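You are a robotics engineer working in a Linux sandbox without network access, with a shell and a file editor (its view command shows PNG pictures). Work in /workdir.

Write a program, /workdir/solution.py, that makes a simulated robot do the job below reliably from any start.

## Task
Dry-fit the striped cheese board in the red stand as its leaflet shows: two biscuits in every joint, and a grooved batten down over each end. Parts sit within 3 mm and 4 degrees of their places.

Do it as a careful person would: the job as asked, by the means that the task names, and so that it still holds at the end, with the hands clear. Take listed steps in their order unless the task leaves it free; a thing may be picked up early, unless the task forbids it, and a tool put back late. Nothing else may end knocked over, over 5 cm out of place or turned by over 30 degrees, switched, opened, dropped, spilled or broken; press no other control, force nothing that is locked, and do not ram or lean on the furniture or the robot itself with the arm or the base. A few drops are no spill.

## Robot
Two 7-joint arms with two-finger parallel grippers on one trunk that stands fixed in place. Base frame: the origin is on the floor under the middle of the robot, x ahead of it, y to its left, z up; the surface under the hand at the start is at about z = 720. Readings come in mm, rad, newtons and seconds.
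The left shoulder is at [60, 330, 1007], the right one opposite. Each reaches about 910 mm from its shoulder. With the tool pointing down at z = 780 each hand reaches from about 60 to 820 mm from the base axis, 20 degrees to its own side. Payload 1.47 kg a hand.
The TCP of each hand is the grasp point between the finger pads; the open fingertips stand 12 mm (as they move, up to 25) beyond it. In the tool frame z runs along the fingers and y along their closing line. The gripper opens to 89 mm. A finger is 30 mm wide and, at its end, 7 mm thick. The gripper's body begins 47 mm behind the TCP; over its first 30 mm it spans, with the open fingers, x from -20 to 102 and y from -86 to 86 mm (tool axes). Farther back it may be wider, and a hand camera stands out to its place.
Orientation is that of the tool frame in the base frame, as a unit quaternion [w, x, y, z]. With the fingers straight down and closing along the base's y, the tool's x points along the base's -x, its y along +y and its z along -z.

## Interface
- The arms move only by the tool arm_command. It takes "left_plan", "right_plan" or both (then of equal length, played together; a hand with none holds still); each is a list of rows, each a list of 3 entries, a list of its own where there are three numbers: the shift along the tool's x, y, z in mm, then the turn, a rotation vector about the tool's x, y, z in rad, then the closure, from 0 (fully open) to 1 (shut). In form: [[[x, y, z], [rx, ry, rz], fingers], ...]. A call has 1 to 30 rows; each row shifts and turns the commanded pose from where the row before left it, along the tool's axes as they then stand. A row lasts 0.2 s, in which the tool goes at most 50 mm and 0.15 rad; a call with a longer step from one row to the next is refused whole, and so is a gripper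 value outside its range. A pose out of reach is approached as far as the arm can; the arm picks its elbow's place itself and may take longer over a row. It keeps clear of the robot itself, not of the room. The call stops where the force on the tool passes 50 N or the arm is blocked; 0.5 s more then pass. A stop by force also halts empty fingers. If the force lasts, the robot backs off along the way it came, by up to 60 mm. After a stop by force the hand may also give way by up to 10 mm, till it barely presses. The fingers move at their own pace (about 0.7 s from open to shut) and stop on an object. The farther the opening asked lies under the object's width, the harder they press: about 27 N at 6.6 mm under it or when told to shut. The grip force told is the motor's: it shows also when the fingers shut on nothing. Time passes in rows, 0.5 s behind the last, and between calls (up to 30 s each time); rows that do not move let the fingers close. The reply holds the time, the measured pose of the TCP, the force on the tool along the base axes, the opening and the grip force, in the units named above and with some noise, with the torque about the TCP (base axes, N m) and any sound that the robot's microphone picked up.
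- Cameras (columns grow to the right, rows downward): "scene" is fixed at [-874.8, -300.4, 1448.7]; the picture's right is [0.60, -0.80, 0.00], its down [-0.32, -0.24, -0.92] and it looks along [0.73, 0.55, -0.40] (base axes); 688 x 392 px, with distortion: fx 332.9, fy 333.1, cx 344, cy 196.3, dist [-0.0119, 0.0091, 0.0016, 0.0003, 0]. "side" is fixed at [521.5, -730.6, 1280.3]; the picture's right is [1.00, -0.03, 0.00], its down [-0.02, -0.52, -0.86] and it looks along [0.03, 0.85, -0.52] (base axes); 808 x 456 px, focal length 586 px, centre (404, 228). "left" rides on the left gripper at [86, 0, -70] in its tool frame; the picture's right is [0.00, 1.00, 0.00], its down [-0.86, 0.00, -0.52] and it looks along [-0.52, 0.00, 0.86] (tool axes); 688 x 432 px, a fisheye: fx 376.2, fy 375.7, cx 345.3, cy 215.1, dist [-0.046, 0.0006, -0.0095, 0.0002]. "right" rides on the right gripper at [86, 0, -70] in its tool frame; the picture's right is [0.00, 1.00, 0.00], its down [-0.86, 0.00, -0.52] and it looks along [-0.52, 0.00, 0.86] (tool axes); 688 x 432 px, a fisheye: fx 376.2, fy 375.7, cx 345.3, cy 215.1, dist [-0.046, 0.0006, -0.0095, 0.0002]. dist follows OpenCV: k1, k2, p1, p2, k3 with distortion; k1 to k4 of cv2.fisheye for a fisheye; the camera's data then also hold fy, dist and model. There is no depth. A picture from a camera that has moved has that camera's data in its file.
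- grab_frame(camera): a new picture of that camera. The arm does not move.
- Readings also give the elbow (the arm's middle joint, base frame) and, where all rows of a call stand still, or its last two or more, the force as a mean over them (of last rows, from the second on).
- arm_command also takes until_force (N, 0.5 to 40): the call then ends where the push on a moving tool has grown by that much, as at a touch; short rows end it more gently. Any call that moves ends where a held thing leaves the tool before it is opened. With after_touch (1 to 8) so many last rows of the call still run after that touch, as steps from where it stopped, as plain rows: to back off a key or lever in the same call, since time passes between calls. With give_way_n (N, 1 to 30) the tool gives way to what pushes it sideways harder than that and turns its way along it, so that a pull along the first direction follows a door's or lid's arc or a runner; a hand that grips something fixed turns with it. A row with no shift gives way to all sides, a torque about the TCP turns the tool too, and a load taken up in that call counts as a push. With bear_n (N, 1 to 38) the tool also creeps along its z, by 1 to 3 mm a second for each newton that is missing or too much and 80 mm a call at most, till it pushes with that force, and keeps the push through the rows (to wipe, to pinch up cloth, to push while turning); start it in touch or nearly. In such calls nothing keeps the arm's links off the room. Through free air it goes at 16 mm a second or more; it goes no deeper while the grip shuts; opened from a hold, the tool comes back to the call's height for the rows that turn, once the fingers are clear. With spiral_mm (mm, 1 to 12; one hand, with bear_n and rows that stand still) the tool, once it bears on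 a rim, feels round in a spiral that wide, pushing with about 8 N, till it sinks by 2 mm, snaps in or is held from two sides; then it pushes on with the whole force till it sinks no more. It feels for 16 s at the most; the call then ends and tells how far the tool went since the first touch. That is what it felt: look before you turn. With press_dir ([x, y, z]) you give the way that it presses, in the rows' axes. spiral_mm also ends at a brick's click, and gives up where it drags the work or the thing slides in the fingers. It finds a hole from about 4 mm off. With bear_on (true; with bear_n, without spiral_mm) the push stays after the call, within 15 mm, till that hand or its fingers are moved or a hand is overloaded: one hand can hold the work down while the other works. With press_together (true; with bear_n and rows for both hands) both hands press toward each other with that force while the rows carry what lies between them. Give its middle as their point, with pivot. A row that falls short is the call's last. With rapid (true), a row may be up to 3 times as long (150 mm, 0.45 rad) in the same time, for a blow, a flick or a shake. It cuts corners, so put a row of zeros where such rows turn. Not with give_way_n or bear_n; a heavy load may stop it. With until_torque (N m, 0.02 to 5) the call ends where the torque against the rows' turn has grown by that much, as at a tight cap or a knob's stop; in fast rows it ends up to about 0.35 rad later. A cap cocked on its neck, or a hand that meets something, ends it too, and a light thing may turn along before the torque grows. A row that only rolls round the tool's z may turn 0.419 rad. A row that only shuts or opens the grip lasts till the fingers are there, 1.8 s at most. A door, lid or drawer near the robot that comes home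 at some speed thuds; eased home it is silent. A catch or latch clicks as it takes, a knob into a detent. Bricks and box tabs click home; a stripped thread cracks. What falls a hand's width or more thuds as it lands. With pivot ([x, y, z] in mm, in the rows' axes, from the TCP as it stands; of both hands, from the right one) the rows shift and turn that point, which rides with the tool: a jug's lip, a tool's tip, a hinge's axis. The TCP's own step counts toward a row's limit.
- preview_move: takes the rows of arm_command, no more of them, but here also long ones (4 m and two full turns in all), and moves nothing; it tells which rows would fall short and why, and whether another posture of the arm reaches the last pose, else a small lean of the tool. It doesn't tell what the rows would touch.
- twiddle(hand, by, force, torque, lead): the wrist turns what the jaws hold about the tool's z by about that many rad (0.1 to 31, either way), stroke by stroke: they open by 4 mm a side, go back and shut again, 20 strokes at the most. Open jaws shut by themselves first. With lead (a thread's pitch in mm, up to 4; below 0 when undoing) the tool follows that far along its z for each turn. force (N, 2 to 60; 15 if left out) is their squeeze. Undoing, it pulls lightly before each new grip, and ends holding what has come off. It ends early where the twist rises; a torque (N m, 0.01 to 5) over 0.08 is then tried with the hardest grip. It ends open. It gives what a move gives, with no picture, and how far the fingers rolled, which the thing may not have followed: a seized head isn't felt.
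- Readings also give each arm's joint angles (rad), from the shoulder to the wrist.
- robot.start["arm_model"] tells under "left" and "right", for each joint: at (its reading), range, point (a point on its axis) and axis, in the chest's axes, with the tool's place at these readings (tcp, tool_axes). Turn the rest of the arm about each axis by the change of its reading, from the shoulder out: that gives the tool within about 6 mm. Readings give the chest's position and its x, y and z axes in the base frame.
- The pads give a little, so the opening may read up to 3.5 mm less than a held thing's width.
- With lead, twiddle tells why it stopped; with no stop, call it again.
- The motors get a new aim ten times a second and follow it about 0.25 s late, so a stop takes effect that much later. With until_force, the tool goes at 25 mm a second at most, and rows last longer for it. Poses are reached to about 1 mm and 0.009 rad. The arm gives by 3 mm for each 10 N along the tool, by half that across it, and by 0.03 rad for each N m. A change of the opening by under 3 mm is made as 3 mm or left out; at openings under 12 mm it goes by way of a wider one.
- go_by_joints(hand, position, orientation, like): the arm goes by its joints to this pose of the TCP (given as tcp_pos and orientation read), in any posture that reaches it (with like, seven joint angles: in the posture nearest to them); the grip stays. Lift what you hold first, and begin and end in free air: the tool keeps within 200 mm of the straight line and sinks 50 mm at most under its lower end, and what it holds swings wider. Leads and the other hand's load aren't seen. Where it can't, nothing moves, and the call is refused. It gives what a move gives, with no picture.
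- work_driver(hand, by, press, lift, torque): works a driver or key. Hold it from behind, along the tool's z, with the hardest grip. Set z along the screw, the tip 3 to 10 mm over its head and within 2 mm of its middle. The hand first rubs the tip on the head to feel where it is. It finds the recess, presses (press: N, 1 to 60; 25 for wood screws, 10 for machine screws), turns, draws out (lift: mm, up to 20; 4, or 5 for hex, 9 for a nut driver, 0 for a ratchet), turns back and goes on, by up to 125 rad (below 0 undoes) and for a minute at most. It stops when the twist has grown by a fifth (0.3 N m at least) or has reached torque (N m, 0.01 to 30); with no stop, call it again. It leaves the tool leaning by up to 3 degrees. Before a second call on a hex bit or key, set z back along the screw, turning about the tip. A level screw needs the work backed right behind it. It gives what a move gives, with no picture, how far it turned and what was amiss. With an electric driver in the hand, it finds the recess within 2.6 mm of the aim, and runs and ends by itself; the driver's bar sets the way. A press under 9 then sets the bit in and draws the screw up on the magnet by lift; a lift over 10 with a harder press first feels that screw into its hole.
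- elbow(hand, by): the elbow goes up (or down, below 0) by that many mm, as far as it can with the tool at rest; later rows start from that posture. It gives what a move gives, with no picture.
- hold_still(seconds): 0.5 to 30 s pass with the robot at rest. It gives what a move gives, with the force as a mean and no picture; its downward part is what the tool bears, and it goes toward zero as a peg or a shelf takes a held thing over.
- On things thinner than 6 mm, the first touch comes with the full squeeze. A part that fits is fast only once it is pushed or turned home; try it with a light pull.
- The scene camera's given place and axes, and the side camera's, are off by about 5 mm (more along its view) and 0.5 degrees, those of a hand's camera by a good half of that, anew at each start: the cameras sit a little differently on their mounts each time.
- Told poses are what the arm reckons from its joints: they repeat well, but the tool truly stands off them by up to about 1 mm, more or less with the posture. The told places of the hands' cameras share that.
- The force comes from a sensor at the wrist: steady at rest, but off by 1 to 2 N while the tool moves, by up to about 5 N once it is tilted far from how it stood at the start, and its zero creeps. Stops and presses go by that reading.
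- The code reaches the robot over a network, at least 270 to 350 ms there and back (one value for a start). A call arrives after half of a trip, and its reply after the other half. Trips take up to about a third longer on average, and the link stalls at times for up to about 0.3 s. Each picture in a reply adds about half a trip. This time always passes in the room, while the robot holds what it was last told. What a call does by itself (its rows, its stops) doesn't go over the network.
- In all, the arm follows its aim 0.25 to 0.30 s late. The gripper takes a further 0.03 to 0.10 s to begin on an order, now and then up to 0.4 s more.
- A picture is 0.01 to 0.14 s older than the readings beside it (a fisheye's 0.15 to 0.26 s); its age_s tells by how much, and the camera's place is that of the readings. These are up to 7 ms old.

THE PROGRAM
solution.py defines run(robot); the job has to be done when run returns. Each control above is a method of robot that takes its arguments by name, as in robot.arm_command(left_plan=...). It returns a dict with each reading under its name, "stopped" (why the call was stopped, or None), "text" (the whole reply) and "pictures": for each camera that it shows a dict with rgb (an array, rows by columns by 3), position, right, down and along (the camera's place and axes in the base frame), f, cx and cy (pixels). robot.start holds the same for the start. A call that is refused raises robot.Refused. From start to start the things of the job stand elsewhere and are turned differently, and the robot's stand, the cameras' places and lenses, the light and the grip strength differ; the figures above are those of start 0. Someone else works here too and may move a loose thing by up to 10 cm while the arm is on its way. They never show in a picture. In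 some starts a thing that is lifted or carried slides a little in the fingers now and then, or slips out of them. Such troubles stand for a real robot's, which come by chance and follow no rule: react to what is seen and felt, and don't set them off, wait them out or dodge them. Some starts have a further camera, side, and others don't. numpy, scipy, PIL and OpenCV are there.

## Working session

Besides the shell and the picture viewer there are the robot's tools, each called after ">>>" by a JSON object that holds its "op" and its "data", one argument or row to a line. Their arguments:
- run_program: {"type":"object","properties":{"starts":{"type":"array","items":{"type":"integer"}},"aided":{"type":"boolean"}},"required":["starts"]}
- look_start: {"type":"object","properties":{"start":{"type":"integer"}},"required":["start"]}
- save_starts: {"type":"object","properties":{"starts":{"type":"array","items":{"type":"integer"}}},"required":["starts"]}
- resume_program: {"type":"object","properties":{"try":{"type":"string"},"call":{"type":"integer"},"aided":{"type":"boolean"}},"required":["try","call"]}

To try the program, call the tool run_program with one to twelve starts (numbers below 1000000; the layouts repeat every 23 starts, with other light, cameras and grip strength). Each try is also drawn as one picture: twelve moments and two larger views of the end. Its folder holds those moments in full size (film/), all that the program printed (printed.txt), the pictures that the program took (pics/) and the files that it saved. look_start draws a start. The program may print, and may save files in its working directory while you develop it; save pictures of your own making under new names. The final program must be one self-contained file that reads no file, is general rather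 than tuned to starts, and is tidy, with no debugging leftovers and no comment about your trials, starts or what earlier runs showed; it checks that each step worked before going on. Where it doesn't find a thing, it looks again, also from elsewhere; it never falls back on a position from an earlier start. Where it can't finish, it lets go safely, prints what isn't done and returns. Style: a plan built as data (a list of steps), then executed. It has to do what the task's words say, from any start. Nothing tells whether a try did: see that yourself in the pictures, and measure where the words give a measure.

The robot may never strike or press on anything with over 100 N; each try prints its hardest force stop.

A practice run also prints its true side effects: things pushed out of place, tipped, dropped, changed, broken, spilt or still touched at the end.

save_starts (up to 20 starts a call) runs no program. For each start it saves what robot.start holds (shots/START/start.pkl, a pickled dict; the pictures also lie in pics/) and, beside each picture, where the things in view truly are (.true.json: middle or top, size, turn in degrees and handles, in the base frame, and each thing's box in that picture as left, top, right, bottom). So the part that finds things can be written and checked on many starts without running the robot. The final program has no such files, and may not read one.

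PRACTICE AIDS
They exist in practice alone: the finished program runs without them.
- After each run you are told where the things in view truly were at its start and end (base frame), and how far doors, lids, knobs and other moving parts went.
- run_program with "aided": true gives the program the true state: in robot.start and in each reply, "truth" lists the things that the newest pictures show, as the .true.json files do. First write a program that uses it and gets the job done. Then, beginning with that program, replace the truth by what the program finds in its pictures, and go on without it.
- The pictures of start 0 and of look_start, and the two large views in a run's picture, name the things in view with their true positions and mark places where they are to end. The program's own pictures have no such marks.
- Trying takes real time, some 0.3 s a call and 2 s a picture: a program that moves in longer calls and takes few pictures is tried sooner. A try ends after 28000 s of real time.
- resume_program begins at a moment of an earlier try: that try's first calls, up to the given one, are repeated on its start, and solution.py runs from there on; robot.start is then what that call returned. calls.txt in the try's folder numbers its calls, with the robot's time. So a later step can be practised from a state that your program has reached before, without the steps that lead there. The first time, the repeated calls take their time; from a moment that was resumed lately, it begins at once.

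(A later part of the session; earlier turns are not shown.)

```bash
cd /workdir; grep -v "fit batten\|travel\|settle\|posture" runs/031_start57/log.txt | sed -n '/STEP right batten/,$p' | sed -E 's/ +/ /g; s/stopped in row.*//' | cut -c1-150 | head -190
```

```text
 258 472.4 STEP right batten
 265 488.2 take batten [ 730. -410.6 811. ] yaw 90.8 right tilt 0
 266 493.7 feel False [ 0.7 -0.5 0.3] f [-0.1 -0.3 0.4] w 30.4
 267 495.0 shut w 18.0 f [ 0.3 -0.2 0.3] err [ 0.5 -0.6 -0.1]
 270 499.3 fit stave pic 270 d[0. 3.9 0.4] r[-0. -0. -9.] q0.54 
 270 499.3 fit stand pic 270 d[-1.8 0.6 -0.3] r[ 0. -0. -1.] q0.75 
 270 499.3 aim [-1.7 4.5 -0. ] -6 over -1.8
 273 506.8 ! arm_command {'until_force': 8.0} 
 273 506.8 feel True [ 0.2 -0.5 118. ] f [-0.3 -0.1 0.4] w 18.0
 273 506.8 lower -> 134.1
 277 513.5 ! arm_command {'until_force': 8.0} 
 277 513.5 feel True [ 0.3 0.2 117.9] f [-0.4 -0.8 1. ] w 18.0
 277 513.5 lower -> 134.0
 281 524.2 ! arm_command {'until_force': 8.0} 
 281 524.2 feel True [-0.3 0.7 15.8] f [-0.1 -0.7 0.5] w 18.0
 281 524.2 lower -> 31.9
 285 532.2 feel False [-0.5 0.9 0.9] f [-0.5 -1.1 -0.2] w 18.0
 285 532.2 lower -> 16.9
 289 539.6 ! arm_command {'until_force': 8.0} 
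 289 539.6 feel True [ 0.4 -0.3 15.8] f [ 0.1 -0.6 0.9] w 18.0
 289 539.6 lower -> 9.9
 292 545.2 ! arm_command {'until_force': 8.0} 
 292 545.2 feel True [ 0.8 -0.4 15.7] f [-0.2 -0.6 0.7] w 18.0
 292 545.2 lower -> 9.8
 296 552.5 ! arm_command {'until_force': 8.0} 
 296 552.5 feel True [ 0.6 0.6 15.8] f [-0.2 -0.3 0.3] w 18.0
 296 552.5 lower -> 9.9
 300 559.8 ! arm_command {'until_force': 8.0} 
 300 559.8 feel True [ 1.1 0.3 16. ] f [-0.1 -0.2 0.3] w 18.0
 300 559.8 lower -> 10.1
 302 563.7 ! arm_command {'until_force': 8.0} 
 302 563.7 feel True [ 0.1 0.1 16. ] f [-0.4 -0.4 1.2] w 18.0
 302 563.7 lower -> 10.0
 306 571.0 ! arm_command {'until_force': 8.0} 
 306 571.0 feel True [ 0.9 -0.2 15.6] f [ 0. -0.6 0.4] w 18.0
 306 571.0 lower -> 9.7
 310 578.3 ! arm_command {'until_force': 8.0} 
 310 578.3 feel True [ 0.4 -0.2 15.9] f [ 0.1 -0.6 0.6] w 18.0
 310 578.3 lower -> 10.0
 314 585.7 ! arm_command {'until_force': 8.0} 
 314 585.7 feel True [ 0.5 -0.1 16. ] f [-0.3 -0.7 0.9] w 18.0
 314 585.7 lower -> 10.0
 317 591.3 ! arm_command {'until_force': 8.0} 
 317 591.3 feel True [ 0.3 0.1 15.9] f [-0.2 -0.8 0.9] w 18.0
 317 591.3 lower -> 9.9
 321 598.7 ! arm_command {'until_force': 8.0} 
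 321 598.7 feel True [ 1.2 0.1 14.8] f [ 0.2 -0.6 0.8] w 18.0
 321 598.7 lower -> 8.9
 322 602.6 MISHAP in fit the batten does not go in
 322 602.6 RECOVER right [ 719.2 -219.4 1036.2] az90 pi0 le30 w 18.0
 322 602.6 PUTBACK
 325 615.1 ! arm_command {'until_force': 3.0} 
 325 615.1 feel True [-0.8 1.7 4.1] f [ 0.1 -0.5 0.3] w 18.0
 327 618.2 SETDOWN batten [ 568.9 -168.5 805. ] up[-0.0, -0.0, 1.0] yaw0
 337 634.2 SURVEY stand [724.9 -99.1 730. ] 90.2 [('bat', [564.0, -168.0, 805.0], 2), ('bat', [802.0, -412.0, 811.0], 89)]
 337 634.2 STEP right batten
 342 647.5 take batten [ 563.2 -168. 805. ] yaw 0.4 right tilt 0
 343 651.8 feel False [-0.3 -0.3 -0.4] f [-0.1 -1. 0.4] w 29.6
 344 653.1 shut w 18.0 f [-0.3 -0.8 0.2] err [-0.4 -0.4 -0.3]
 350 663.9 MISHAP in take_aim the batten has slid in the fingers
 350 663.9 RECOVER right [ 680.6 -221.8 1062.2] az90 pi0 le42 w 18.0
 350 663.9 PUTBACK
 353 677.1 ! arm_command {'until_force': 3.0} 
 353 677.1 feel True [ 1.4 -0.3 3.3] f [-0.2 -1.2 1.2] w 18.0
 355 679.9 SETDOWN batten [ 571.4 -170.5 805. ] up[0.0, -0.0, 1.0] yaw0
 374 715.7 SURVEY stand [724.9 -99.1 730. ] 90.2 [('bat', [802.0, -412.0, 811.0], 102), ('bat', [560.0, -170.0, 805.0], 1)]
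 374 715.7 STEP right batten
 378 724.5 take batten [ 561.2 -170.2 805. ] yaw 0.6 right tilt 0
 379 728.8 feel False [-0.5 -0. -1.2] f [-0.2 -0.9 0.6] w 29.6
 380 730.1 shut w 18.0 f [-0.3 -0.9 0.7] err [-0.5 -0. -1.1]
 386 741.1 fit stave pic 386 d[ 8.7 3.6 -0.3] r[-0. 0. -8.] q0.53 
 386 741.1 fit stand pic 386 d[-2.9 1.1 -0. ] r[-0. -0. -7.] q1.00 
 386 741.1 aim [-2.9 4.2 -0. ] -5 over -11.6
 389 752.1 feel False [ 0.2 0.4 -1.5] f [ 0.2 -0.4 -0.3] w 18.0
 389 752.1 lower -> 14.5
 393 759.5 ! arm_command {'until_force': 8.0} 
 393 759.5 feel True [ 1.4 0.3 15.7] f [ 0.3 -0.4 0.5] w 18.0
 393 759.5 lower -> 9.8
 396 765.0 ! arm_command {'until_force': 8.0} 
 396 765.0 feel True [ 0.9 -0.5 15.7] f [ 0. -0.8 1.1] w 18.0
 396 765.0 lower -> 9.8
 400 772.2 ! arm_command {'until_force': 8.0} 
 400 772.2 feel True [ 0.1 -0.4 15.9] f [ 0.1 -0.8 0.9] w 18.0
 400 772.2 lower -> 10.0
 403 777.8 ! arm_command {'until_force': 8.0} 
 403 777.8 feel True [ 0.4 -0.3 15.8] f [ 0.3 -0.6 0.6] w 18.0
 403 777.8 lower -> 9.9
 407 785.0 ! arm_command {'until_force': 8.0} 
 407 785.0 feel True [ 0.9 -0.1 16. ] f [ 0. -0.3 0.4] w 18.0
 407 785.0 lower -> 10.0
 411 792.2 ! arm_command {'until_force': 8.0} 
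 411 792.2 feel True [ 0.7 -0.2 15.7] f [-0.3 -0.4 1. ] w 18.0
 411 792.2 lower -> 9.7
 415 799.4 ! arm_command {'until_force': 8.0} 
 415 799.4 feel True [ 0.6 0.1 16. ] f [ 0.1 -0.4 0.8] w 18.0
 415 799.4 lower -> 10.0
 419 806.6 ! arm_command {'until_force': 8.0} 
 419 806.6 feel True [ 0.3 -0.9 15.9] f [-0.1 -0.4 0.9] w 18.0
 419 806.6 lower -> 10.0
 423 813.8 ! arm_command {'until_force': 8.0} 
 423 813.8 feel True [ 1.2 -0.1 15.6] f [ 0.2 -0.6 1.2] w 18.0
 423 813.8 lower -> 9.7
 427 821.1 ! arm_command {'until_force': 8.0} 
 427 821.1 feel True [ 0.2 0.4 15.9] f [-0.1 -0.3 1. ] w 18.0
 427 821.1 lower -> 9.9
 428 825.0 MISHAP in fit the batten does not go in
 428 825.0 RECOVER right [ 720.6 -225.3 1057.3] az90 pi0 le42 w 18.0
 428 825.0 PUTBACK
 431 838.0 ! arm_command {'until_force': 3.0} 
 431 838.0 feel True [ 1. -0.1 4.8] f [-0.1 -0.3 0.1] w 18.0
 433 840.9 SETDOWN batten [ 570.8 -170. 805. ] up[-0.0, 0.0, 1.0] yaw0
 443 856.8 SURVEY stand [724.9 -99.1 730. ] 90.2 [('bat', [568.0, -168.0, 805.0], 0), ('bat', [800.0, -410.0, 811.0], 89)]
 443 856.8 STEP right batten
 448 870.2 take batten [ 567.7 -168.3 805. ] yaw 0.2 right tilt 0
 449 874.5 feel False [ 0.3 0.3 -0.7] f [ 0.1 -0.5 0.7] w 29.6
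 450 875.8 shut w 18.0 f [ 0.3 -0.6 0.6] err [ 0.3 0.2 -0.5]
 453 881.1 fit stave pic 453 d[0. 3.4 0.1] r[-0. -0. -7.] q0.56 
 453 881.1 fit stand pic 453 d[-3.7 -0.1 -0. ] r[-0. -0. 0.] q1.00 
 453 881.1 aim [-3.7 3.8 -0. ] -3 over -3.7
 456 892.0 feel False [ 0.6 0.7 -1.5] f [-0.1 -0.2 -0.3] w 18.0
 456 892.0 lower -> 14.6
 460 899.4 ! arm_command {'until_force': 8.0} 
 460 899.4 feel True [ 0.7 -0.2 15.4] f [0.3 0.1 0.2] w 18.0
 460 899.4 lower -> 9.5
 464 906.9 ! arm_command {'until_force': 8.0} 
 464 906.9 feel True [ 0.9 0.2 13.3] f [ 0.6 -0.3 -0.1] w 18.0
 464 906.9 lower -> 7.4
 468 914.0 ! arm_command {'until_force': 8.0} 
 468 914.0 feel True [ 0.8 -0.6 15.6] f [ 0.1 -0.6 0.4] w 18.0
 468 914.0 lower -> 9.6
 471 920.1 feel False [1.1 0.2 3.4] f [0.6 0.3 6. ] w 18.0
 471 920.1 lower -> -2.5
 475 924.8 fit stand pic 475 d[-2. 0.1 -1.2] r[ 0. 1. -6.] q1.00 
 475 924.8 check [ 0.4 -0. 0. ]
 475 924.8 STEP left batten
 475 924.8 ASIDE batten [ 800. -410. 811.]
 479 932.5 take batten [ 799.4 -410. 811. ] yaw 89.8 right tilt 0
 480 935.6 feel False [-0.4 0.5 -0.7] f [-0.1 -0.5 0.5] w 38.4
 481 936.9 shut w 26.0 f [ 0.1 -0.4 0.6] err [-0.2 0.6 -0.2]
 487 954.7 ! arm_command {'until_force': 3.0} 
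 487 954.7 feel True [-0.4 -0.4 6.8] f [ 0.5 -0.1 0.4] w 26.0
 489 957.2 SETDOWN batten [569.9 -0.2 805. ] up[-0.0, 0.0, 1.0] yaw-120
 494 970.5 take batten [571.3 0.9 805. ] yaw -120.5 left tilt 0
 495 974.8 feel False [ 0.7 0.6 -0.7] f [-0.3 -0.6 1.4] w 30.4
 496 976.1 shut w 18.0 f [-0.4 -0.5 1.5] err [ 0.5 0.6 -0.9]
 499 980.0 fit stave pic 499 d[13.1 0.2 -0.2] r[ 0. -0. -13.] q0.83 
 499 980.0 fit stand pic 499 d[-0.8 2.7 0.1] r[-0. 0. -1.] q1.00 
 499 980.0 aim [-0.8 -0.5 0. ] -9 over 13.9
 504 994.4 feel False [ 0.9 1.1 -0.8] f [-0.6 -0.1 0.9] w 18.0
 504 994.4 lower -> 15.2
 508 1001.6 ! arm_command {'until_force': 8.0} 
 508 1001.6 feel True [ 0.3 -0.4 16.9] f [-1. -0.6 2.1] w 18.0
 508 1001.6 lower -> 11.0
 512 1008.7 ! arm_command {'until_force': 8.0} 
 512 1008.7 feel True [ 0.7 -1. 16.7] f [-0.6 -0.8 1.8] w 18.0
 512 1008.7 lower -> 10.7
 516 1015.9 ! arm_command {'until_force': 8.0} 
 516 1015.9 feel True [-0.1 -0. 16.6] f [-0.6 -0.8 2. ] w 18.0
 516 1015.9 lower -> 10.7
 520 1023.2 ! arm_command {'until_force': 8.0} 
 520 1023.2 feel True [ 0.2 -0.1 16.5] f [-0.7 -0.6 1.9] w 18.0
 520 1023.2 lower -> 10.7
 524 1030.4 ! arm_command {'until_force': 8.0} 
 524 1030.4 feel True [ 0.3 -0.2 16. ] f [-0.9 -1.1 2.1] w 18.0
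 524 1030.4 lower -> 10.2
 528 1037.7 ! arm_command {'until_force': 8.0} 
 528 1037.7 feel True [ 0.4 0.1 16. ] f [-0.6 -1. 2.5] w 18.0
 528 1037.7 lower -> 10.1
 531 1043.3 ! arm_command {'until_force': 8.0} 
 531 1043.3 feel True [ 0.2 -1.4 15.7] f [-0.9 -1.1 2.3] w 18.0
 531 1043.3 lower -> 9.8
 535 1050.7 ! arm_command {'until_force': 8.0} 
 535 1050.7 feel True [ 0.1 -1.3 16.1] f [-1.1 -1. 2.2] w 18.0
 535 1050.7 lower -> 10.2
 539 1057.9 ! arm_command {'until_force': 8.0} 
 539 1057.9 feel True [ 0. -0. 16.5] f [-1. -0.8 2.5] w 18.0
 539 1057.9 lower -> 10.5
 543 1065.1 ! arm_command {'until_force': 8.0} 
 543 1065.1 feel True [ 0.8 -0.2 16.3] f [-0.5 -0.7 2.1] w 18.0
 543 1065.1 lower -> 10.3
 544 1069.0 MISHAP in fit the batten does not go in
 544 1069.0 RECOVER left [ 725.7 27. 1056. ] az-90 pi0 le53 w 18.0
 544 1069.0 PUTBACK
 547 1082.4 ! arm_command {'until_force': 3.0} 
 547 1082.4 feel True [0.6 0.2 5.1] f [-1.1 0.2 0.8] w 18.0
 549 1085.1 SETDOWN batten [570.5 50.1 805. ] up[-0.0, -0.0, 1.0] yaw0
 569 1118.5 find batten [ 724. -301.3 741.2] like 1.09
 569 1118.5 SURVEY stand [724.9 -99.1 730. ] 90.2 [('batF', [724.0, -301.0, 741.0], -5)]
 569 1118.5 STEP left batten
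 578 1144.6 find batten [ 723.7 -301.3 740.5] like 1.21
```

View /workdir/runs/031_start57/film.png

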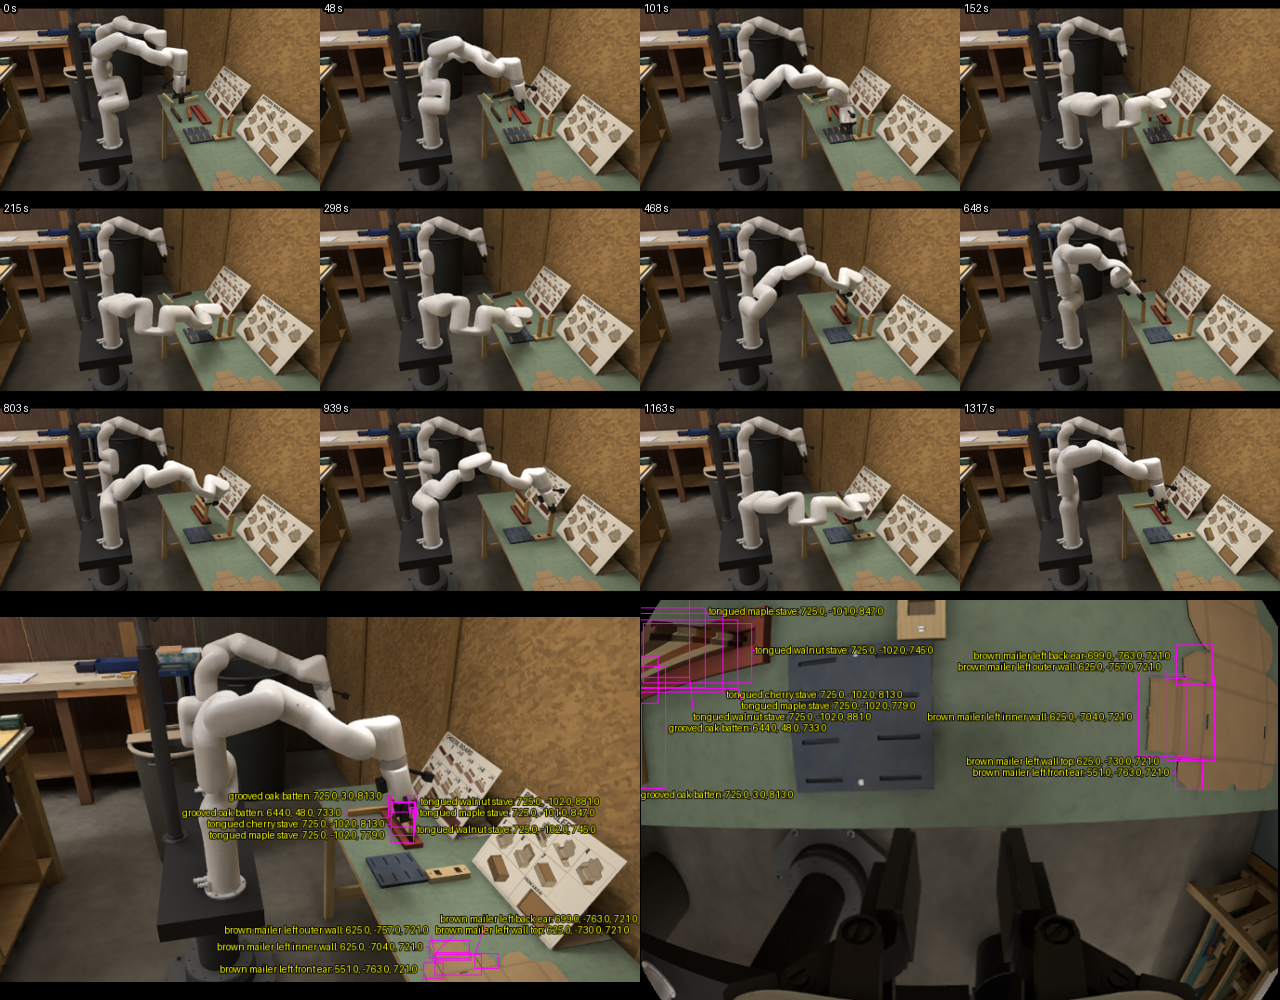

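```bash
cd /workdir; grep -v "travel\|settle\|posture\|feel\|! arm" runs/031_start57/log.txt | awk '$1>=578' | awk '!/fit batten/ || $1>610' | sed -E 's/ +/ /g; s/stopped in row.*//' | cut -c1-150 | head -70; grep "fit stave\|fit stand\|check\|STEP\| aim" runs/031_start57/log.txt | awk '$1>=190 && $1<=270' | sed -E 's/ +/ /g' | cut -c1-110; S=2 W=520 H=1100 python3 dev/fits.py 031_start57 270 386 453 499; cat dev/fits.py
```

```text
 578 1144.6 find batten [ 723.7 -301.3 740.5] like 1.21
 578 1144.6 sharpened d[-0.4 -0.5 1.5] r[ 15. -12. 1721.] like 1.09
 578 1144.6 STUDIED batten [ 723.4 -299.8 741.1] up[0.99, -0.01, 0.14] yaw-91
 580 1157.0 take batten [ 723.4 -299.8 741.1] yaw -91.8 right tilt 0
 582 1161.0 shut w 18.0 f [ 0.4 -0.4 0.6] err [1.3 0.4 0.1]
 592 1187.1 offered d[ 3.7 -0.2 -20. ] r[-4. 3. 5.] 1.89
 592 1187.1 OFFERED False batten [582.7 -9. 834.8] up[0.11, 0.42, 0.9] yaw-92
 598 1206.5 offered d[-3.4 -0.5 4. ] r[ -0. -13. -9.] 2.02
 598 1206.5 OFFERED True batten [577.2 -2.6 846.2] up[0.12, 0.42, 0.9] yaw-93
 601 1214.8 shut w 18.0 f [ 0. -0.6 2.1] err [-0. 0.6 -0.7]
 604 1222.4 TAKEN OVER
 606 1224.7 fit stave pic 606 d[-2.8 0.3 -0.2] r[ 0. -0. -5.] q0.83 
 606 1224.7 fit stand pic 606 d[-0.4 1.4 -0.4] r[-0. -0. -1.] q0.80 
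 606 1224.7 aim [-0.4 0.1 0. ] -2 over -2.5
 611 1239.0 lower -> 16.1
 615 1247.5 lower -> -0.1
 619 1251.8 fit stand pic 619 d[-0.7 0.5 -0.8] r[ 0. -1. -2.] q0.96 
 619 1251.8 fit batten pic 619 d[0.1 0.8 1.3] r[-0. 0. 6.] q1.00 
 619 1251.8 check [-0.1 -0.7 0. ]
 622 1260.5 fit stand pic 622 d[-0.7 -0.3 -1.6] r[ 1. 2. -4.] q1.00 
 622 1260.5 fit batten pic 622 d[-0.8 -3.7 -1.1] r[ 0. 0. 12.] q0.38 
 622 1260.5 check None
 624 1262.9 fit stand pic 624 d[-1.3 0.2 -0.1] r[ 0. 0. -10.] q1.00 
 624 1262.9 fit batten pic 624 d[-1.7 4.8 0.3] r[-0. -0. 42.] q0.14 
 624 1262.9 check None
 626 1265.2 fit stand pic 626 d[-0.9 -0.3 -0. ] r[-0. 0. -6.] q1.00 
 626 1265.2 fit batten pic 626 d[7.3 1. 0.5] r[ 0. -0. 27.] q0.38 
 626 1265.2 check None
 626 1265.2 MISHAP in check the batten is not seen in its place
 626 1265.2 RECOVER right [ 704.2 -247.9 953.2] az90 pi0 le42 w 30.4
 641 1293.9 SURVEY stand [724.9 -99.1 730. ] 90.2 []
 644 1302.4 fit stand pic 644 d[-1.2 0. -0.2] r[ 0. -0. -4.] q1.00 
 644 1302.4 fit batten pic 644 d[-0.3 -2.4 -0.6] r[ 0. -0. 26.] q0.44 
 644 1302.4 check [-0.3 -2.4 0. ]
 647 1311.0 fit stand pic 647 d[-0.6 0.6 -0.7] r[ 0. -1. -4.] q0.96 
 647 1311.0 fit batten pic 647 d[0.1 0.7 1.2] r[-0. 0. 6.] q1.00 
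 647 1311.0 check [-0.1 -0.7 0. ]
 191 363.4 fit stave pic 191 d[ 2.5 -1.4 0. ] r[-0. -0. 2.] q1.00 
 193 365.7 fit stave pic 193 d[-0.3 0. 0.6] r[-0. 0. 1.] q0.67 
 198 374.4 fit stave pic 198 d[-0.7 -0. 1.1] r[-0. 1. 2.] q0.67 
 198 374.4 fit stave pic 198 d[-0.7 -0.1 -0.2] r[-0. 0. -2.] q0.67 
 198 374.4 aim [-0.7 -0.5 -0. ] -4 over 0.0
 206 387.9 fit stand pic 206 d[-0.7 -0.7 0.1] r[-0. 0. -5.] q1.00 
 206 387.9 fit stave pic 206 d[-0. -0.9 -0.2] r[-0. 0. 1.] q1.00 
 206 387.9 check [-0.1 -0.9 0. ]
 206 387.9 STEP left biscuit of joint 4
 215 401.8 fit stave pic 215 d[-0.2 -0.5 0.5] r[0. 0. 1.] q1.00 
 215 401.8 aim [-0.2 -1.3 0. ] 2 over 0.0
 222 413.5 fit stave pic 222 d[-0.5 -0.1 0.2] r[-0. 0. 0.] q1.00 
 222 413.5 check [-2.7 0.1 -0. ]
 224 415.9 fit stave pic 224 d[-1.1 0.1 0.5] r[-0. 0. -1.] q0.71 
 224 415.9 check [ 0.1 -0.1 0. ]
 224 415.9 STEP right biscuit of joint 4
 233 430.5 fit stave pic 233 d[-0.9 -0.1 0.3] r[-0. 0. 1.] q1.00 
 233 430.5 aim [-0.9 -1.1 -0. ] 2 over 0.0
 241 443.5 fit stave pic 241 d[-0.6 -0.5 0.1] r[-0. -0. 1.] q1.00 
 241 443.5 check [ 0.1 0.7 -0. ]
 241 443.5 STEP stave 5, the plain walnut stave
 243 447.8 fit stave pic 243 d[ 2.3 0.3 -0.9] r[ 0. -0. -2.] q0.97 
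 245 450.1 fit stave pic 245 d[ 0.3 -0.1 -0.8] r[-0. 0. -3.] q0.96 
 250 459.3 fit stave pic 250 d[ 1.1 0.1 -1.6] r[ 0. 1. -2.] q0.86 
 250 459.3 fit stave pic 250 d[-0.1 -0.1 -0. ] r[-0. 0. 3.] q1.00 
 250 459.3 aim [-0.1 -0.5 -0. ] 3 over 0.0
 258 472.4 fit stand pic 258 d[-1. -0.6 0.3] r[ 0. 1. -6.] q1.00 
 258 472.4 fit stave pic 258 d[ 1.3 -0. -0. ] r[-0. -0. 8.] q1.00 
 258 472.4 check [ 1.3 -0. 0. ]
 258 472.4 STEP right batten
 270 499.3 fit stave pic 270 d[0. 3.9 0.4] r[-0. -0. -9.] q0.54 
 270 499.3 fit stand pic 270 d[-1.8 0.6 -0.3] r[ 0. -0. -1.] q0.75 
 270 499.3 aim [-1.7 4.5 -0. ] -6 over -1.8
# dev/fits.py RUN i j ... : overlays of logged fits ; importable helpers
exec(open('/workdir/dev/env.py').read())
SH={'stand':STAND_SHAPE,'stave':STAVE_SHAPE,'biscuit':BISCUIT_SHAPE,'batten':BATTEN_SHAPE}
def loadfits(run):
    d=glob.glob(f'/workdir/runs/{run}')[0]; F=pickle.load(open(d+'/fits.pkl','rb')); fs=runpics(d)
    calls=[int(l.split()[0]) for l in open(d+'/calls.txt') if 'grab_frame' in l]
    own=sorted(pickle.load(open(d+'/truth.pkl','rb')))
    if len(own)<len(calls): calls=own; fs=fs[-len(own):]
    for f in F:
        f['file']=fs[calls.index(f['n'])] if f['n'] in calls else None
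    return F
def fview(f):
    v=View(loadpic(f['file']),Pose(*f['cam'])); 
    if 'clear' in f: c=cv2.imdecode(f['clear'],0).astype(np.float32); v.clear=np.where(c==255,np.inf,2*c).astype(np.float32)
    else: v.clear=np.where(np.unpackbits(f['hidden']).reshape(v.clear.shape),80,np.inf).astype(np.float32)
    return v
def crop(im,v,p,s,w=600,h=700):
    u=v.project(p)*s; x=int(np.clip(u[0]-w/2,0,im.shape[1]-w)); y=int(np.clip(u[1]-h/2,0,max(0,im.shape[0]-h))); return im[y:y+h,x:x+w]
def overlay(F,n,s=2,w=500,h=860):
    im=None
    for f in F:
        if f['n']==n:
            v=fview(f); im=draw(v,Pose(*f['pose']),SH[f['shape']],im,s=s,floor=f['floor']); p=f['pose'][0]
    im=crop(im,v,p,s,w,h).copy(); cv2.putText(im,str(n),(5,20),0,.7,(255,255,0),2); return im
if __name__=='__main__':
    F=loadfits(sys.argv[1]); s=int(os.environ.get('S',2))
    save(hst([overlay(F,int(n),s,int(os.environ.get('W',450)),int(os.environ.get('H',860))) for n in sys.argv[2:]]),'a')
```

View /workdir/pics/a.png

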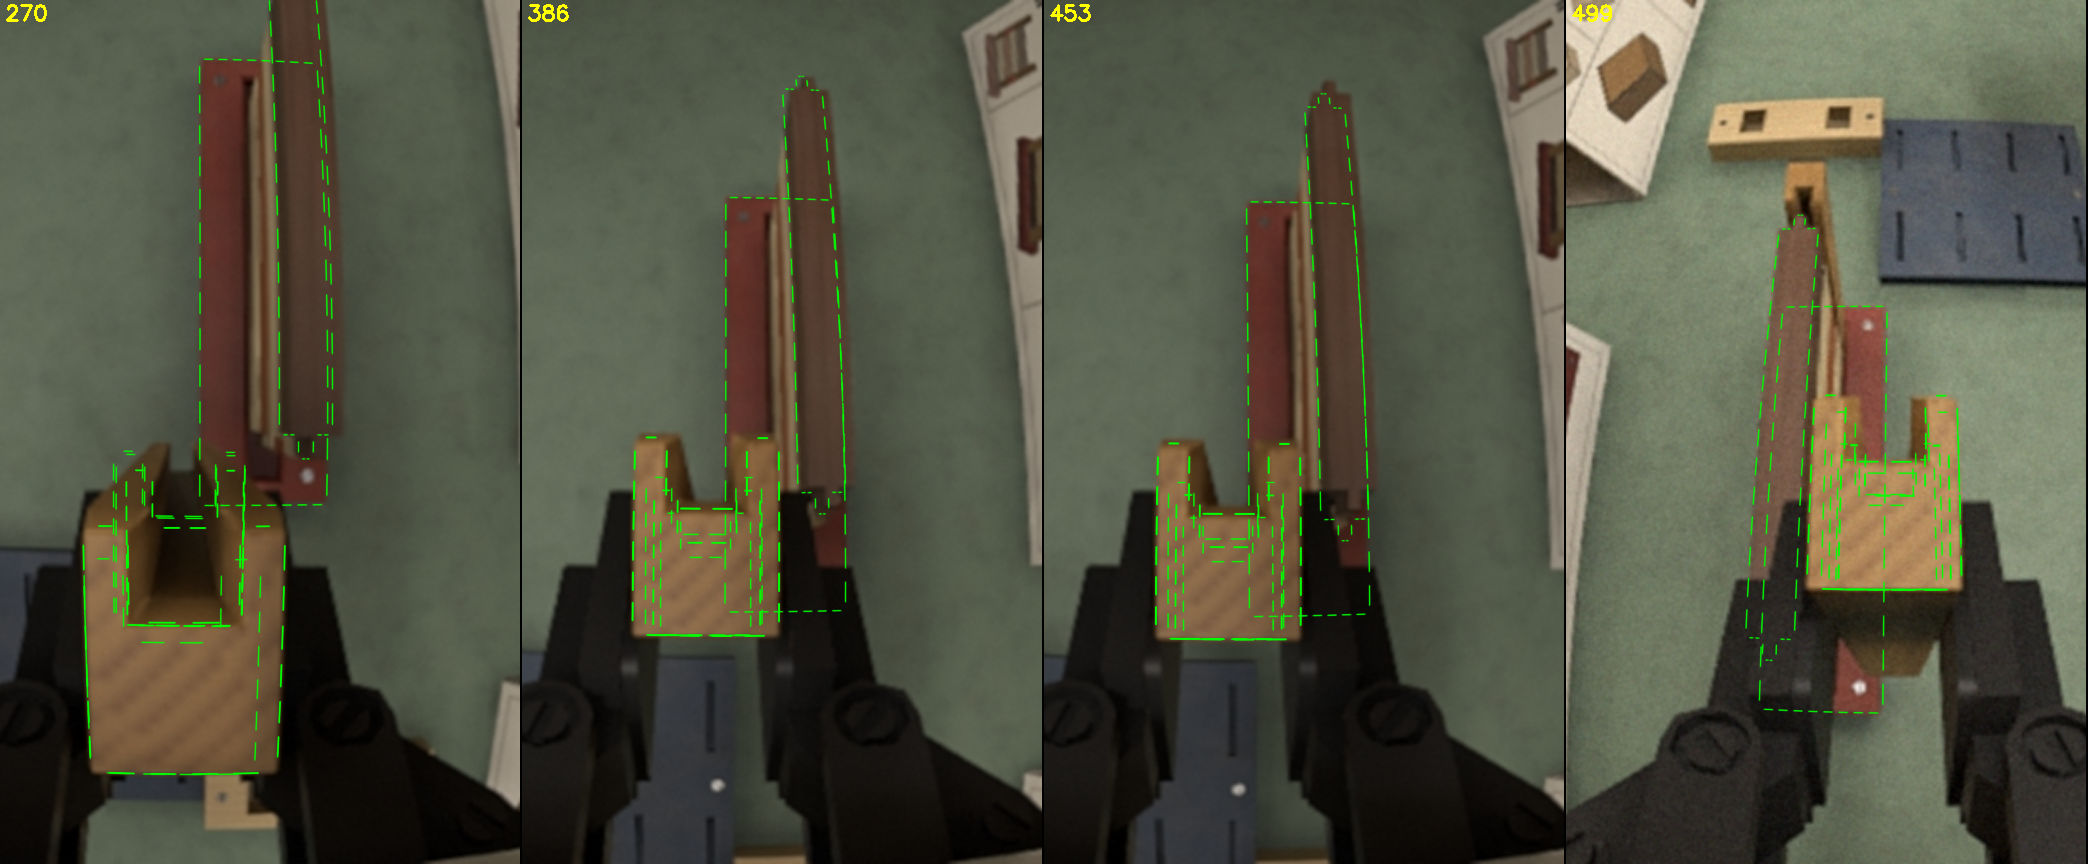

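```bash
cd /workdir; cat src/12_edges.py; sed -n 1,200p src/10_camera.py | sed -n '/^class View/,$p'; cat dev/t55.py
```

```text
# ---------------------------------------------------------------- fitting shapes to the edges in pictures

EDGE_NOISE = 0.25  # pixels


def facing(pieces, eye):
    """Edge pieces (middle, half span, outward direction) with that direction made square to the line of sight."""
    normal = np.cross(pieces[:, 1], pieces[:, 0] - eye)
    normal /= np.linalg.norm(normal, axis=1, keepdims=True)
    normal *= np.where(np.sum(normal * pieces[:, 2], axis=1) < 0, -1.0, 1.0)[:, None]
    return np.stack([pieces[:, 0], pieces[:, 1], normal], axis=1)


def cut_edge(start, end, count, *directions):
    """An edge as short pieces: rows of middle, half span and the directions given."""
    ends = np.linspace(start, end, count + 1)
    return [[(a + b) / 2, (b - a) / 2, *directions] for a, b in zip(ends, ends[1:])]


class Shape:
    """A prism: its section runs anticlockwise in the first two of the axes named, and piece tells how long the
    pieces of its edges are along each of its own axes."""

    def __init__(self, size, section, axes, piece):
        self.half = np.array(size, float) / 2
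        rise = UP * self.half[axes[2]]
        corners = np.array([[*point, 0.0] for point in section])
        sides = np.roll(corners, -1, axis=0) - corners
        sides /= np.linalg.norm(sides, axis=1, keepdims=True)
        normals = np.cross(sides, UP)
        sharp = np.sum(sides * np.roll(sides, 1, axis=0), axis=1) < 0.8
        pieces = []
        for i, (corner, side, normal) in enumerate(zip(corners, sides, normals)):
            j = (i + 1) % len(corners)
            start, end = corner + side * sharp[i], corners[j] - side * sharp[j]
            for way in (1, -1):
                count = math.ceil(np.linalg.norm(end - start) / piece[axes[np.abs(side).argmax()]])
                pieces += cut_edge(start + way * rise, end + way * rise, count, normal, way * UP)
            if sharp[i] and np.cross(sides[i - 1], side)[2] > 0:
                count = math.ceil(2 * rise[2] / piece[axes[2]])
                pieces += cut_edge(corner - rise + UP, corner + rise - UP, count, normal, normals[i - 1])
        self.pieces = np.array(pieces)[..., np.argsort(axes)]

    def box(self, pose):
        return Box(pose, self.half)

    def only(self, wanted):
        """The shape with just those edge pieces whose middles pass a test."""
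        shape = copy.copy(self)
        shape.pieces = self.pieces[wanted(*self.pieces[:, 0].T)]
        return shape

    def edges(self, view, pose, floor):
        """The pieces that border a face turned to the camera and lie above the floor."""
        eye = pose.to_local(view.camera.p)
        middle, span, first, second = self.pieces.transpose(1, 0, 2)
        sight = (eye - middle) / np.linalg.norm(eye - middle, axis=1, keepdims=True)
        shown = np.maximum(np.sum(first * sight, axis=1), np.sum(second * sight, axis=1)) > 0.2
        shown &= pose.to_base(middle)[:, 2] > floor
        return facing(np.stack([middle, span, first + second], axis=1)[shown], eye)


def both_ends(half_section):
    return [*half_section, *[(-u, -v) for u, v in half_section]]


def stave_section():
    (x, y), (tip, tongue) = STAVE[:2] / 2, (STAVE[0] / 2 + TONGUE[0], TONGUE[1] / 2)
    return both_ends([(x, -y), (x, -tongue), (tip, -tongue), (tip, tongue), (x, tongue), (x, y)])


def biscuit_section():
    x, z = BISCUIT[[0, 2]] / 2
    radius = (x * x + z * z) / (2 * z)
    angles = np.linspace(1, -1, 9)[:-1] * math.asin(x / radius)
    return both_ends([(radius * math.sin(a), radius * math.cos(a) + z - radius) for a in angles])


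def batten_section():
    (x, y), lip, floor, groove = BATTEN[:2] / 2, BATTEN[0] / 2 - LIP_CHAMFER, BATTEN[0] / 2 - GROOVE[0], GROOVE[1] / 2
    return [(lip, y), (-x, y), (-x, -y), (lip, -y), (lip, -groove), (floor, -groove), (floor, groove), (lip, groove)]


STAND_SHAPE = Shape(STAND, both_ends([STAND[:2] * (0.5, -0.5), STAND[:2] / 2]), (0, 1, 2), (20.0, 9.0, 20.0))
STAVE_SHAPE = Shape(STAVE + [2 * TONGUE[0], 0, 0], stave_section(), (0, 1, 2), (12.0, 2.5, 12.0))
BISCUIT_SHAPE = Shape(BISCUIT, biscuit_section(), (0, 2, 1), (10.0, 4.0, 10.0))
BATTEN_SHAPE = Shape(BATTEN, batten_section(), (0, 1, 2), (4.5, 4.5, 12.0))
BATTEN_OUTLINE = Shape(BATTEN, both_ends([BATTEN[:2] * (0.5, -0.5), BATTEN[:2] / 2]), (0, 1, 2), (4.5, 4.5, 12.0))
BATTEN_END = BATTEN_SHAPE.only(lambda x, y, z: (z > BATTEN[2] / 2 - 1) & ((x < 1 - BATTEN[0] / 2) | (abs(y) > BATTEN[1] / 2 - 1)))


class Profiles:
    """Colour contrast across each edge piece, as a function of the offset from it."""

    STEP = 0.15

    def __init__(self, view, pose, pieces, reach, brighter_outside=False):
        self.view, self.pieces = view, pieces
        self.middle = pose.to_base(pieces[:, 0])
        span, self.normal = pieces[:, 1] @ pose.R.T, pieces[:, 2] @ pose.R.T
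        margin = 8
        count = int(reach / self.STEP) + margin
        offsets = np.arange(-count, count + 1) * self.STEP
        along = np.linspace(-0.92, 0.92, 13)
        points = (self.middle[:, None, None] + along[:, None, None] * span[:, None, None]
                  + offsets[:, None] * self.normal[:, None, None])
        colours, seen = view.sample(points)
        slope = gaussian_filter1d(colours.mean(1), 2.5, axis=1, order=1) / self.STEP
        contrast = np.maximum(slope.sum(2), 0) / 1.7 if brighter_outside else np.linalg.norm(slope, axis=2)
        self.seen = minimum_filter1d(seen.all(1), 9, axis=1)[:, margin:-margin]
        self.contrast = contrast[:, margin:-margin] * self.seen
        self.offsets = offsets[margin:-margin]

    def support(self, shifts):
        """How well the pieces lie on edges when they are offset by each row of shifts."""
        value = np.log1p(self.contrast / 6.0)
        index = np.clip(np.round((shifts - self.offsets[0]) / self.STEP).astype(int), 0, len(self.offsets) - 1)
        return value[np.arange(len(value)), index].sum(-1)

    def peaks(self, least=3.0):
        """The pieces that show an edge, and the pixel at which each shows it."""
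        c = self.contrast
        is_peak = np.zeros(c.shape, bool)
        is_peak[:, 1:-1] = ((c[:, 1:-1] >= c[:, :-2]) & (c[:, 1:-1] > c[:, 2:])
                            & self.seen[:, :-2] & self.seen[:, 2:])
        weighted = c * is_peak * np.exp(-(self.offsets / self.offsets[-1]) ** 2)
        rows = np.flatnonzero(weighted.max(1) > least)
        best = weighted[rows].argmax(1)
        before, top, after = (c[rows, best + k] for k in (-1, 0, 1))
        offset = self.offsets[best] + self.STEP * 0.5 * (before - after) / (before - 2 * top + after - 1e-9)
        return self.pieces[rows], self.view.project(self.middle[rows] + offset[:, None] * self.normal[rows])

    def in_sight(self):
        return self.pieces[self.seen[:, len(self.offsets) // 2]]


def edge_gaps(view, camera, pose, pieces, pixels):
    """Distance in pixels by which found edges lie outside the projected pieces."""
    middle = pieces[:, 0]
    a, b, c = view.project(pose.to_base([middle, middle + 0.05 * pieces[:, 1], middle + 0.2 * pieces[:, 2]]), camera)
    across = (b - a)[:, ::-1] * [1, -1]
    across /= np.linalg.norm(across, axis=1, keepdims=True) + 1e-12
    across *= np.sign(np.sum(across * (c - a), axis=1))[:, None]
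    return np.sum(across * (pixels - a), axis=1)


def solve(gaps, leeway):
    """Robust least squares: the parameters, each held near zero by its leeway, that close the gaps."""
    leeway = np.asarray(leeway, float)

    def residuals(x):
        gap = gaps(x * leeway) / EDGE_NOISE
        return np.concatenate([np.sign(gap) * 2.0 * np.sqrt(np.log1p(gap * gap / 4.0) + 1e-12), x])

    plain = least_squares(lambda x: np.concatenate([gaps(x * leeway) / EDGE_NOISE, x]),
                          np.zeros(len(leeway)), loss="soft_l1", f_scale=2.0, max_nfev=25).x
    return least_squares(residuals, plain, max_nfev=25).x * leeway


def best_step(sights, pose, slack, size):
    """Coarse search, within the slack, for the shift and turn with most edge support."""
    counts = np.minimum(np.ceil(slack / np.repeat([0.6, 0.6 / size], 3)), [45, 20, 20, 20, 20, 20]).astype(int)
    steps = np.stack(np.meshgrid(*[np.linspace(-s, s, 2 * n + 1) for s, n in zip(slack, counts)]), -1).reshape(-1, 6)
    score = -0.3 * np.sum((steps / np.maximum(slack, 1e-9)) ** 2, axis=1)
    for view, pieces in sights:
        effect = np.hstack([pieces[:, 2], np.cross(pieces[:, 0], pieces[:, 2])])
        score += Profiles(view, pose, pieces, (np.abs(effect) @ slack).max() + 1.0).support(steps @ effect.T)
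    return steps[score.argmax()]


def locate(views, shape, guess, slack, leeway, floor=BENCH_Z + 2, whole=True):
    """Moves a guessed pose onto the edges seen.

    Slack is how far to search and leeway how far the guess is trusted, as shifts and turns in its own axes.
    Returns the pose and the share of the edges in sight that were found, lengthwise or crosswise, whichever is less.
    Unless the whole pose is asked for, the ends may be out of sight.
    """
    def sights(pose):
        pairs = [(view, shape.edges(view, pose, floor)) for view in views]
        return [(view, pieces) for view, pieces in pairs if len(pieces)]

    slack = np.array(slack, float)
    step = best_step(sights(guess), guess, slack, shape.half.max())
    for reach in (1.5, 1.2, 0.9):
        pose, searched = guess.nudged(step), step * (slack > 0)
        profiles = [Profiles(view, pose, pieces, reach) for view, pieces in sights(pose)]
        found = [(profile.view, *profile.peaks()) for profile in profiles]
        if not found:
            return guess, 0.0

        def gaps(x):
            moved = guess.nudged(searched + x[:6])
            return np.concatenate([edge_gaps(view, view.camera, moved, pieces, pixels) - x[6]
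                                   for view, pieces, pixels in found])

        change = solve(gaps, [*leeway, 0.2])
        step = searched + change[:6]
    matched = np.concatenate([pieces for _, pieces, _ in found])[np.abs(gaps(change)) < 1.2]
    in_sight = np.concatenate([profile.in_sight() for profile in profiles])
    found, sought = (np.bincount(np.abs(pieces[:, 1, 0]) > 1e-6, minlength=2) for pieces in (matched, in_sight))
    crosswise, lengthwise = found / np.maximum(sought, 1)
    if not whole and (crosswise < 0.4 or sought[0] < 2):
        return guess.nudged(step * [0, 1, 1, 1, 1, 1]), lengthwise * (sought[1] > 5)
    return guess.nudged(step), min(crosswise, lengthwise)


def best_fit(fits):
    return max(fits, key=lambda fit: fit[1])


def edge_strength(views, shape, pose, floor=BENCH_Z + 2):
    """How sharply the pictures show the edges of a thing at this pose."""
    sights = [(view, shape.edges(view, pose, floor)) for view in views]
    return sum(np.log1p(Profiles(view, pose, pieces, 0.45).contrast.max(1) / 6.0).sum() for view, pieces in sights if len(pieces))


def locate_resting(views, shape, guess, shift, twist, floor=BENCH_Z + 2, whole=True):
    """Locates a thing that rests at a known height and may only be shifted, and twisted about the vertical."""
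    upright = np.abs(guess.R[2]) > 0.7
    slack = [*np.where(upright, 0.0, shift), *np.where(upright, twist, 0.0)]
    leeway = [*np.where(upright, 1.0, 2.0), *np.where(upright, max(twist, 0.004) / 2, 0.002)]
    return locate(views, shape, guess, slack, leeway, floor, whole)


def locate_top(views, shape, guess, shift, twist, whole=True):
    """Locates a resting thing by the edges of its top alone."""
    return locate_resting(views, shape, guess, shift, twist, shape.box(guess).corners()[:, 2].max() - 6.0, whole)


def locate_held(view, shape, expected):
    """Locates a gripped thing, which can only have slid in the plane of the finger pads. The camera sees just the tip
    of a biscuit and the upper end of a batten."""
    if shape is BISCUIT_SHAPE:
        pose, share = locate([view], shape, expected, [8, 0, 0, 0, 0, 0], [4, 0.5, 0.3, 0.003, 0.003, 0.005])
        return pose if share > 0.4 else expected, 1.0
    if shape is BATTEN_SHAPE:
        views, guesses = [view.uncovered()], [expected.raised(-drop) for drop in range(0, 50, 8)]
        fits = [locate(views, BATTEN_END, guess, [8, 0, 4, 0, 0, 0], [4, 0.5, 4, 0.002, 0.002, 0.01]) for guess in guesses]
        return max(fits, key=lambda fit: edge_strength(views, BATTEN_END, fit[0]))
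    pose, share = locate([view], shape, expected, [10, 0.6, 9, 0, 0, 0], [5, 0.5, 3, 0.003, 0.003, 0.005], whole=False)
    slid = abs(expected.to_local(pose.p)[0]) > 1.5 or expected.p[2] - pose.p[2] > 2.5
    return pose if slid else expected, share


def rolled_fits(views, shape, guess, degrees, across, along):
    """The poses of a thing that may lie anyhow, located once for each of these rolls about its length."""
    length = shape.half == shape.half.max()
    for roll in np.radians(degrees):
        pose = guess * Pose(R=turn(length * roll))
        pose = locate(views, shape, pose, [*~length * across, *length * 0.2], [1, 1, 1, 0.05, 0.05, 0.05], 0.0)[0]
        yield locate(views, shape, pose, [*length * along, *~length * 3.0 / shape.half.max()], [2, 2, 2, 0.1, 0.1, 0.1], 0.0)[0]


def mean_edge_strength(views, shape, pose):
    return edge_strength(views, shape, pose, 0.0) / sum(len(shape.edges(view, pose, 0.0)) for view in views)


def locate_offered(views, shape, expected):
    """Locates a thing in the other hand. A biscuit that is held by its tips may have rolled, a long part slid."""
    rolls, shares = ((0, 20, -20, 40, -40), (0,)) if shape is BISCUIT_SHAPE else ((0,), (0, 0.35, -0.35, 0.7, -0.7))
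    guesses = [expected * Pose(share * shape.half * (shape.half > 50)) for share in shares]
    poses = [expected, *[pose for guess in guesses for pose in rolled_fits(views, shape, guess, rolls, 6.0, shape.half.max() / 5)]]
    return max(poses, key=lambda pose: mean_edge_strength(views, shape, pose))


class View:
    """One picture of a hand's fisheye camera and the place it was taken from."""

    def __init__(self, picture, camera, bench=None):
        self.rgb = np.asarray(picture["rgb"], np.float32)
        self.focal = np.array([picture["f"], picture["fy"]])
        self.centre = np.array([picture["cx"], picture["cy"]])
        self.dist = picture["dist"]
        self.camera = camera
        self.bench = bench  # the bench's colour in this camera
        self.clear = np.full(self.rgb.shape[:2], np.inf, np.float32)  # how far each line of sight is free

    def project(self, points, camera=None):
        local = (camera or self.camera).to_local(points)
        radius = np.hypot(local[..., 0], local[..., 1]) + 1e-9
        angle = np.minimum(np.arctan2(radius, local[..., 2]), 1.4)
        scale = angle * np.polyval([*self.dist[::-1], 1.0], angle * angle) / radius
        return self.centre + self.focal * local[..., :2] * scale[..., None]

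    def sample(self, points):
        """Colours at base-frame points, and whether each is in the picture and not covered."""
        pixels = self.project(points).astype(np.float32)
        flat = pixels.reshape(-1, pixels.shape[-2], 2)
        colours = cv2.remap(self.rgb, flat, None, cv2.INTER_LINEAR, borderMode=cv2.BORDER_REPLICATE)
        clear = cv2.remap(self.clear, flat, None, cv2.INTER_NEAREST, borderValue=0.0).reshape(pixels.shape[:-1])
        inside = np.linalg.norm(pixels - self.centre, axis=-1) < 0.95 * self.focal[0]
        return colours.reshape(*clear.shape, 3), inside & (np.linalg.norm(points - self.camera.p, axis=-1) < clear)

    def uncovered(self):
        view = copy.copy(self)
        view.clear = np.full_like(self.clear, np.inf)
        return view

    def behind(self, boxes):
        """The same picture without what these boxes cover."""
        view = copy.copy(self)
        for piece in itertools.chain(*[box.split(30.0) for box in boxes]):
            outline = cv2.convexHull(np.round(self.project(piece.corners())).astype(np.int32))
            cover = cv2.fillConvexPoly(np.full_like(self.clear, np.inf), outline, float(piece.distance(self.camera.p)))
            view.clear = np.minimum(view.clear, cover)
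        return view


# batten aim: by the stand vs by the top stave
exec(open('/workdir/dev/fits.py').read().split("if __name__")[0])
steps=leaflet_steps(); rows=[]
for d in sorted(glob.glob('/workdir/runs/0[12]*_start*')):
    if not os.path.exists(d+'/fits.pkl') or int(os.path.basename(d)[:3])<16: continue
    try: F=loadfits(os.path.basename(d))
    except Exception as e: continue
    L=open(d+'/log.txt').read().split('\n'); k=0
    if not any('STEP stave 5' in l for l in L) or sum('check' in l for l in L)<13: continue
    for i,f in enumerate(F):
        if f['shape']=='stand' and i and F[i-1]['shape']=='batten' and F[i-1]['n']==f['n'] and f['file']:
            k+=1
            if k>4: break
            v=fview(f); stand=Pose(*f['guess']); held=Pose(*F[i-1]['pose'])
            w=View(loadpic(f['file']),Pose(*f['cam'])); tool=None
            fv=fview(F[i-1]); 
            # undo the board's cover: keep only what is nearer than the board
            v2=fview(f); v2.clear=np.where(v2.clear<150,v2.clear,np.inf).astype(np.float32)
            exp=stand*steps[12].part.pose
            top,q=locate_top([v2],STAVE_SHAPE,exp,(12.,5.,5.),0.025,whole=False)
            end=np.sign(stand.to_local(held.p)[0])*103.7
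            a=stand.to_local(squared(Pose(*f['pose']),stand.p[2]).to_base([end,0,0])); b=stand.to_local(squared(top,exp.p[2]).to_base([end,0,0]))
            j=next(j for j,l in enumerate(L) if l.startswith('%4d'%f['n']) and ' aim ' in l); lows=[]
            for l in L[j+1:]:
                if 'lower ->' in l: lows.append(round(float(l.split()[-1])))
                if 'check' in l or 'MISHAP' in l: break
            print(os.path.basename(d)[:11].ljust(11),f['n'],'R' if end<0 else 'L','stand %5.1f %5.1f q%.2f | top %5.1f %5.1f q%.2f | diff %5.1f %5.1f'%(a[0]-end,a[1],f['q'],b[0]-end,b[1],q,b[0]-a[0],b[1]-a[1]),lows[:6],l.split('check')[-1][:16] if 'check' in l else 'X')
```

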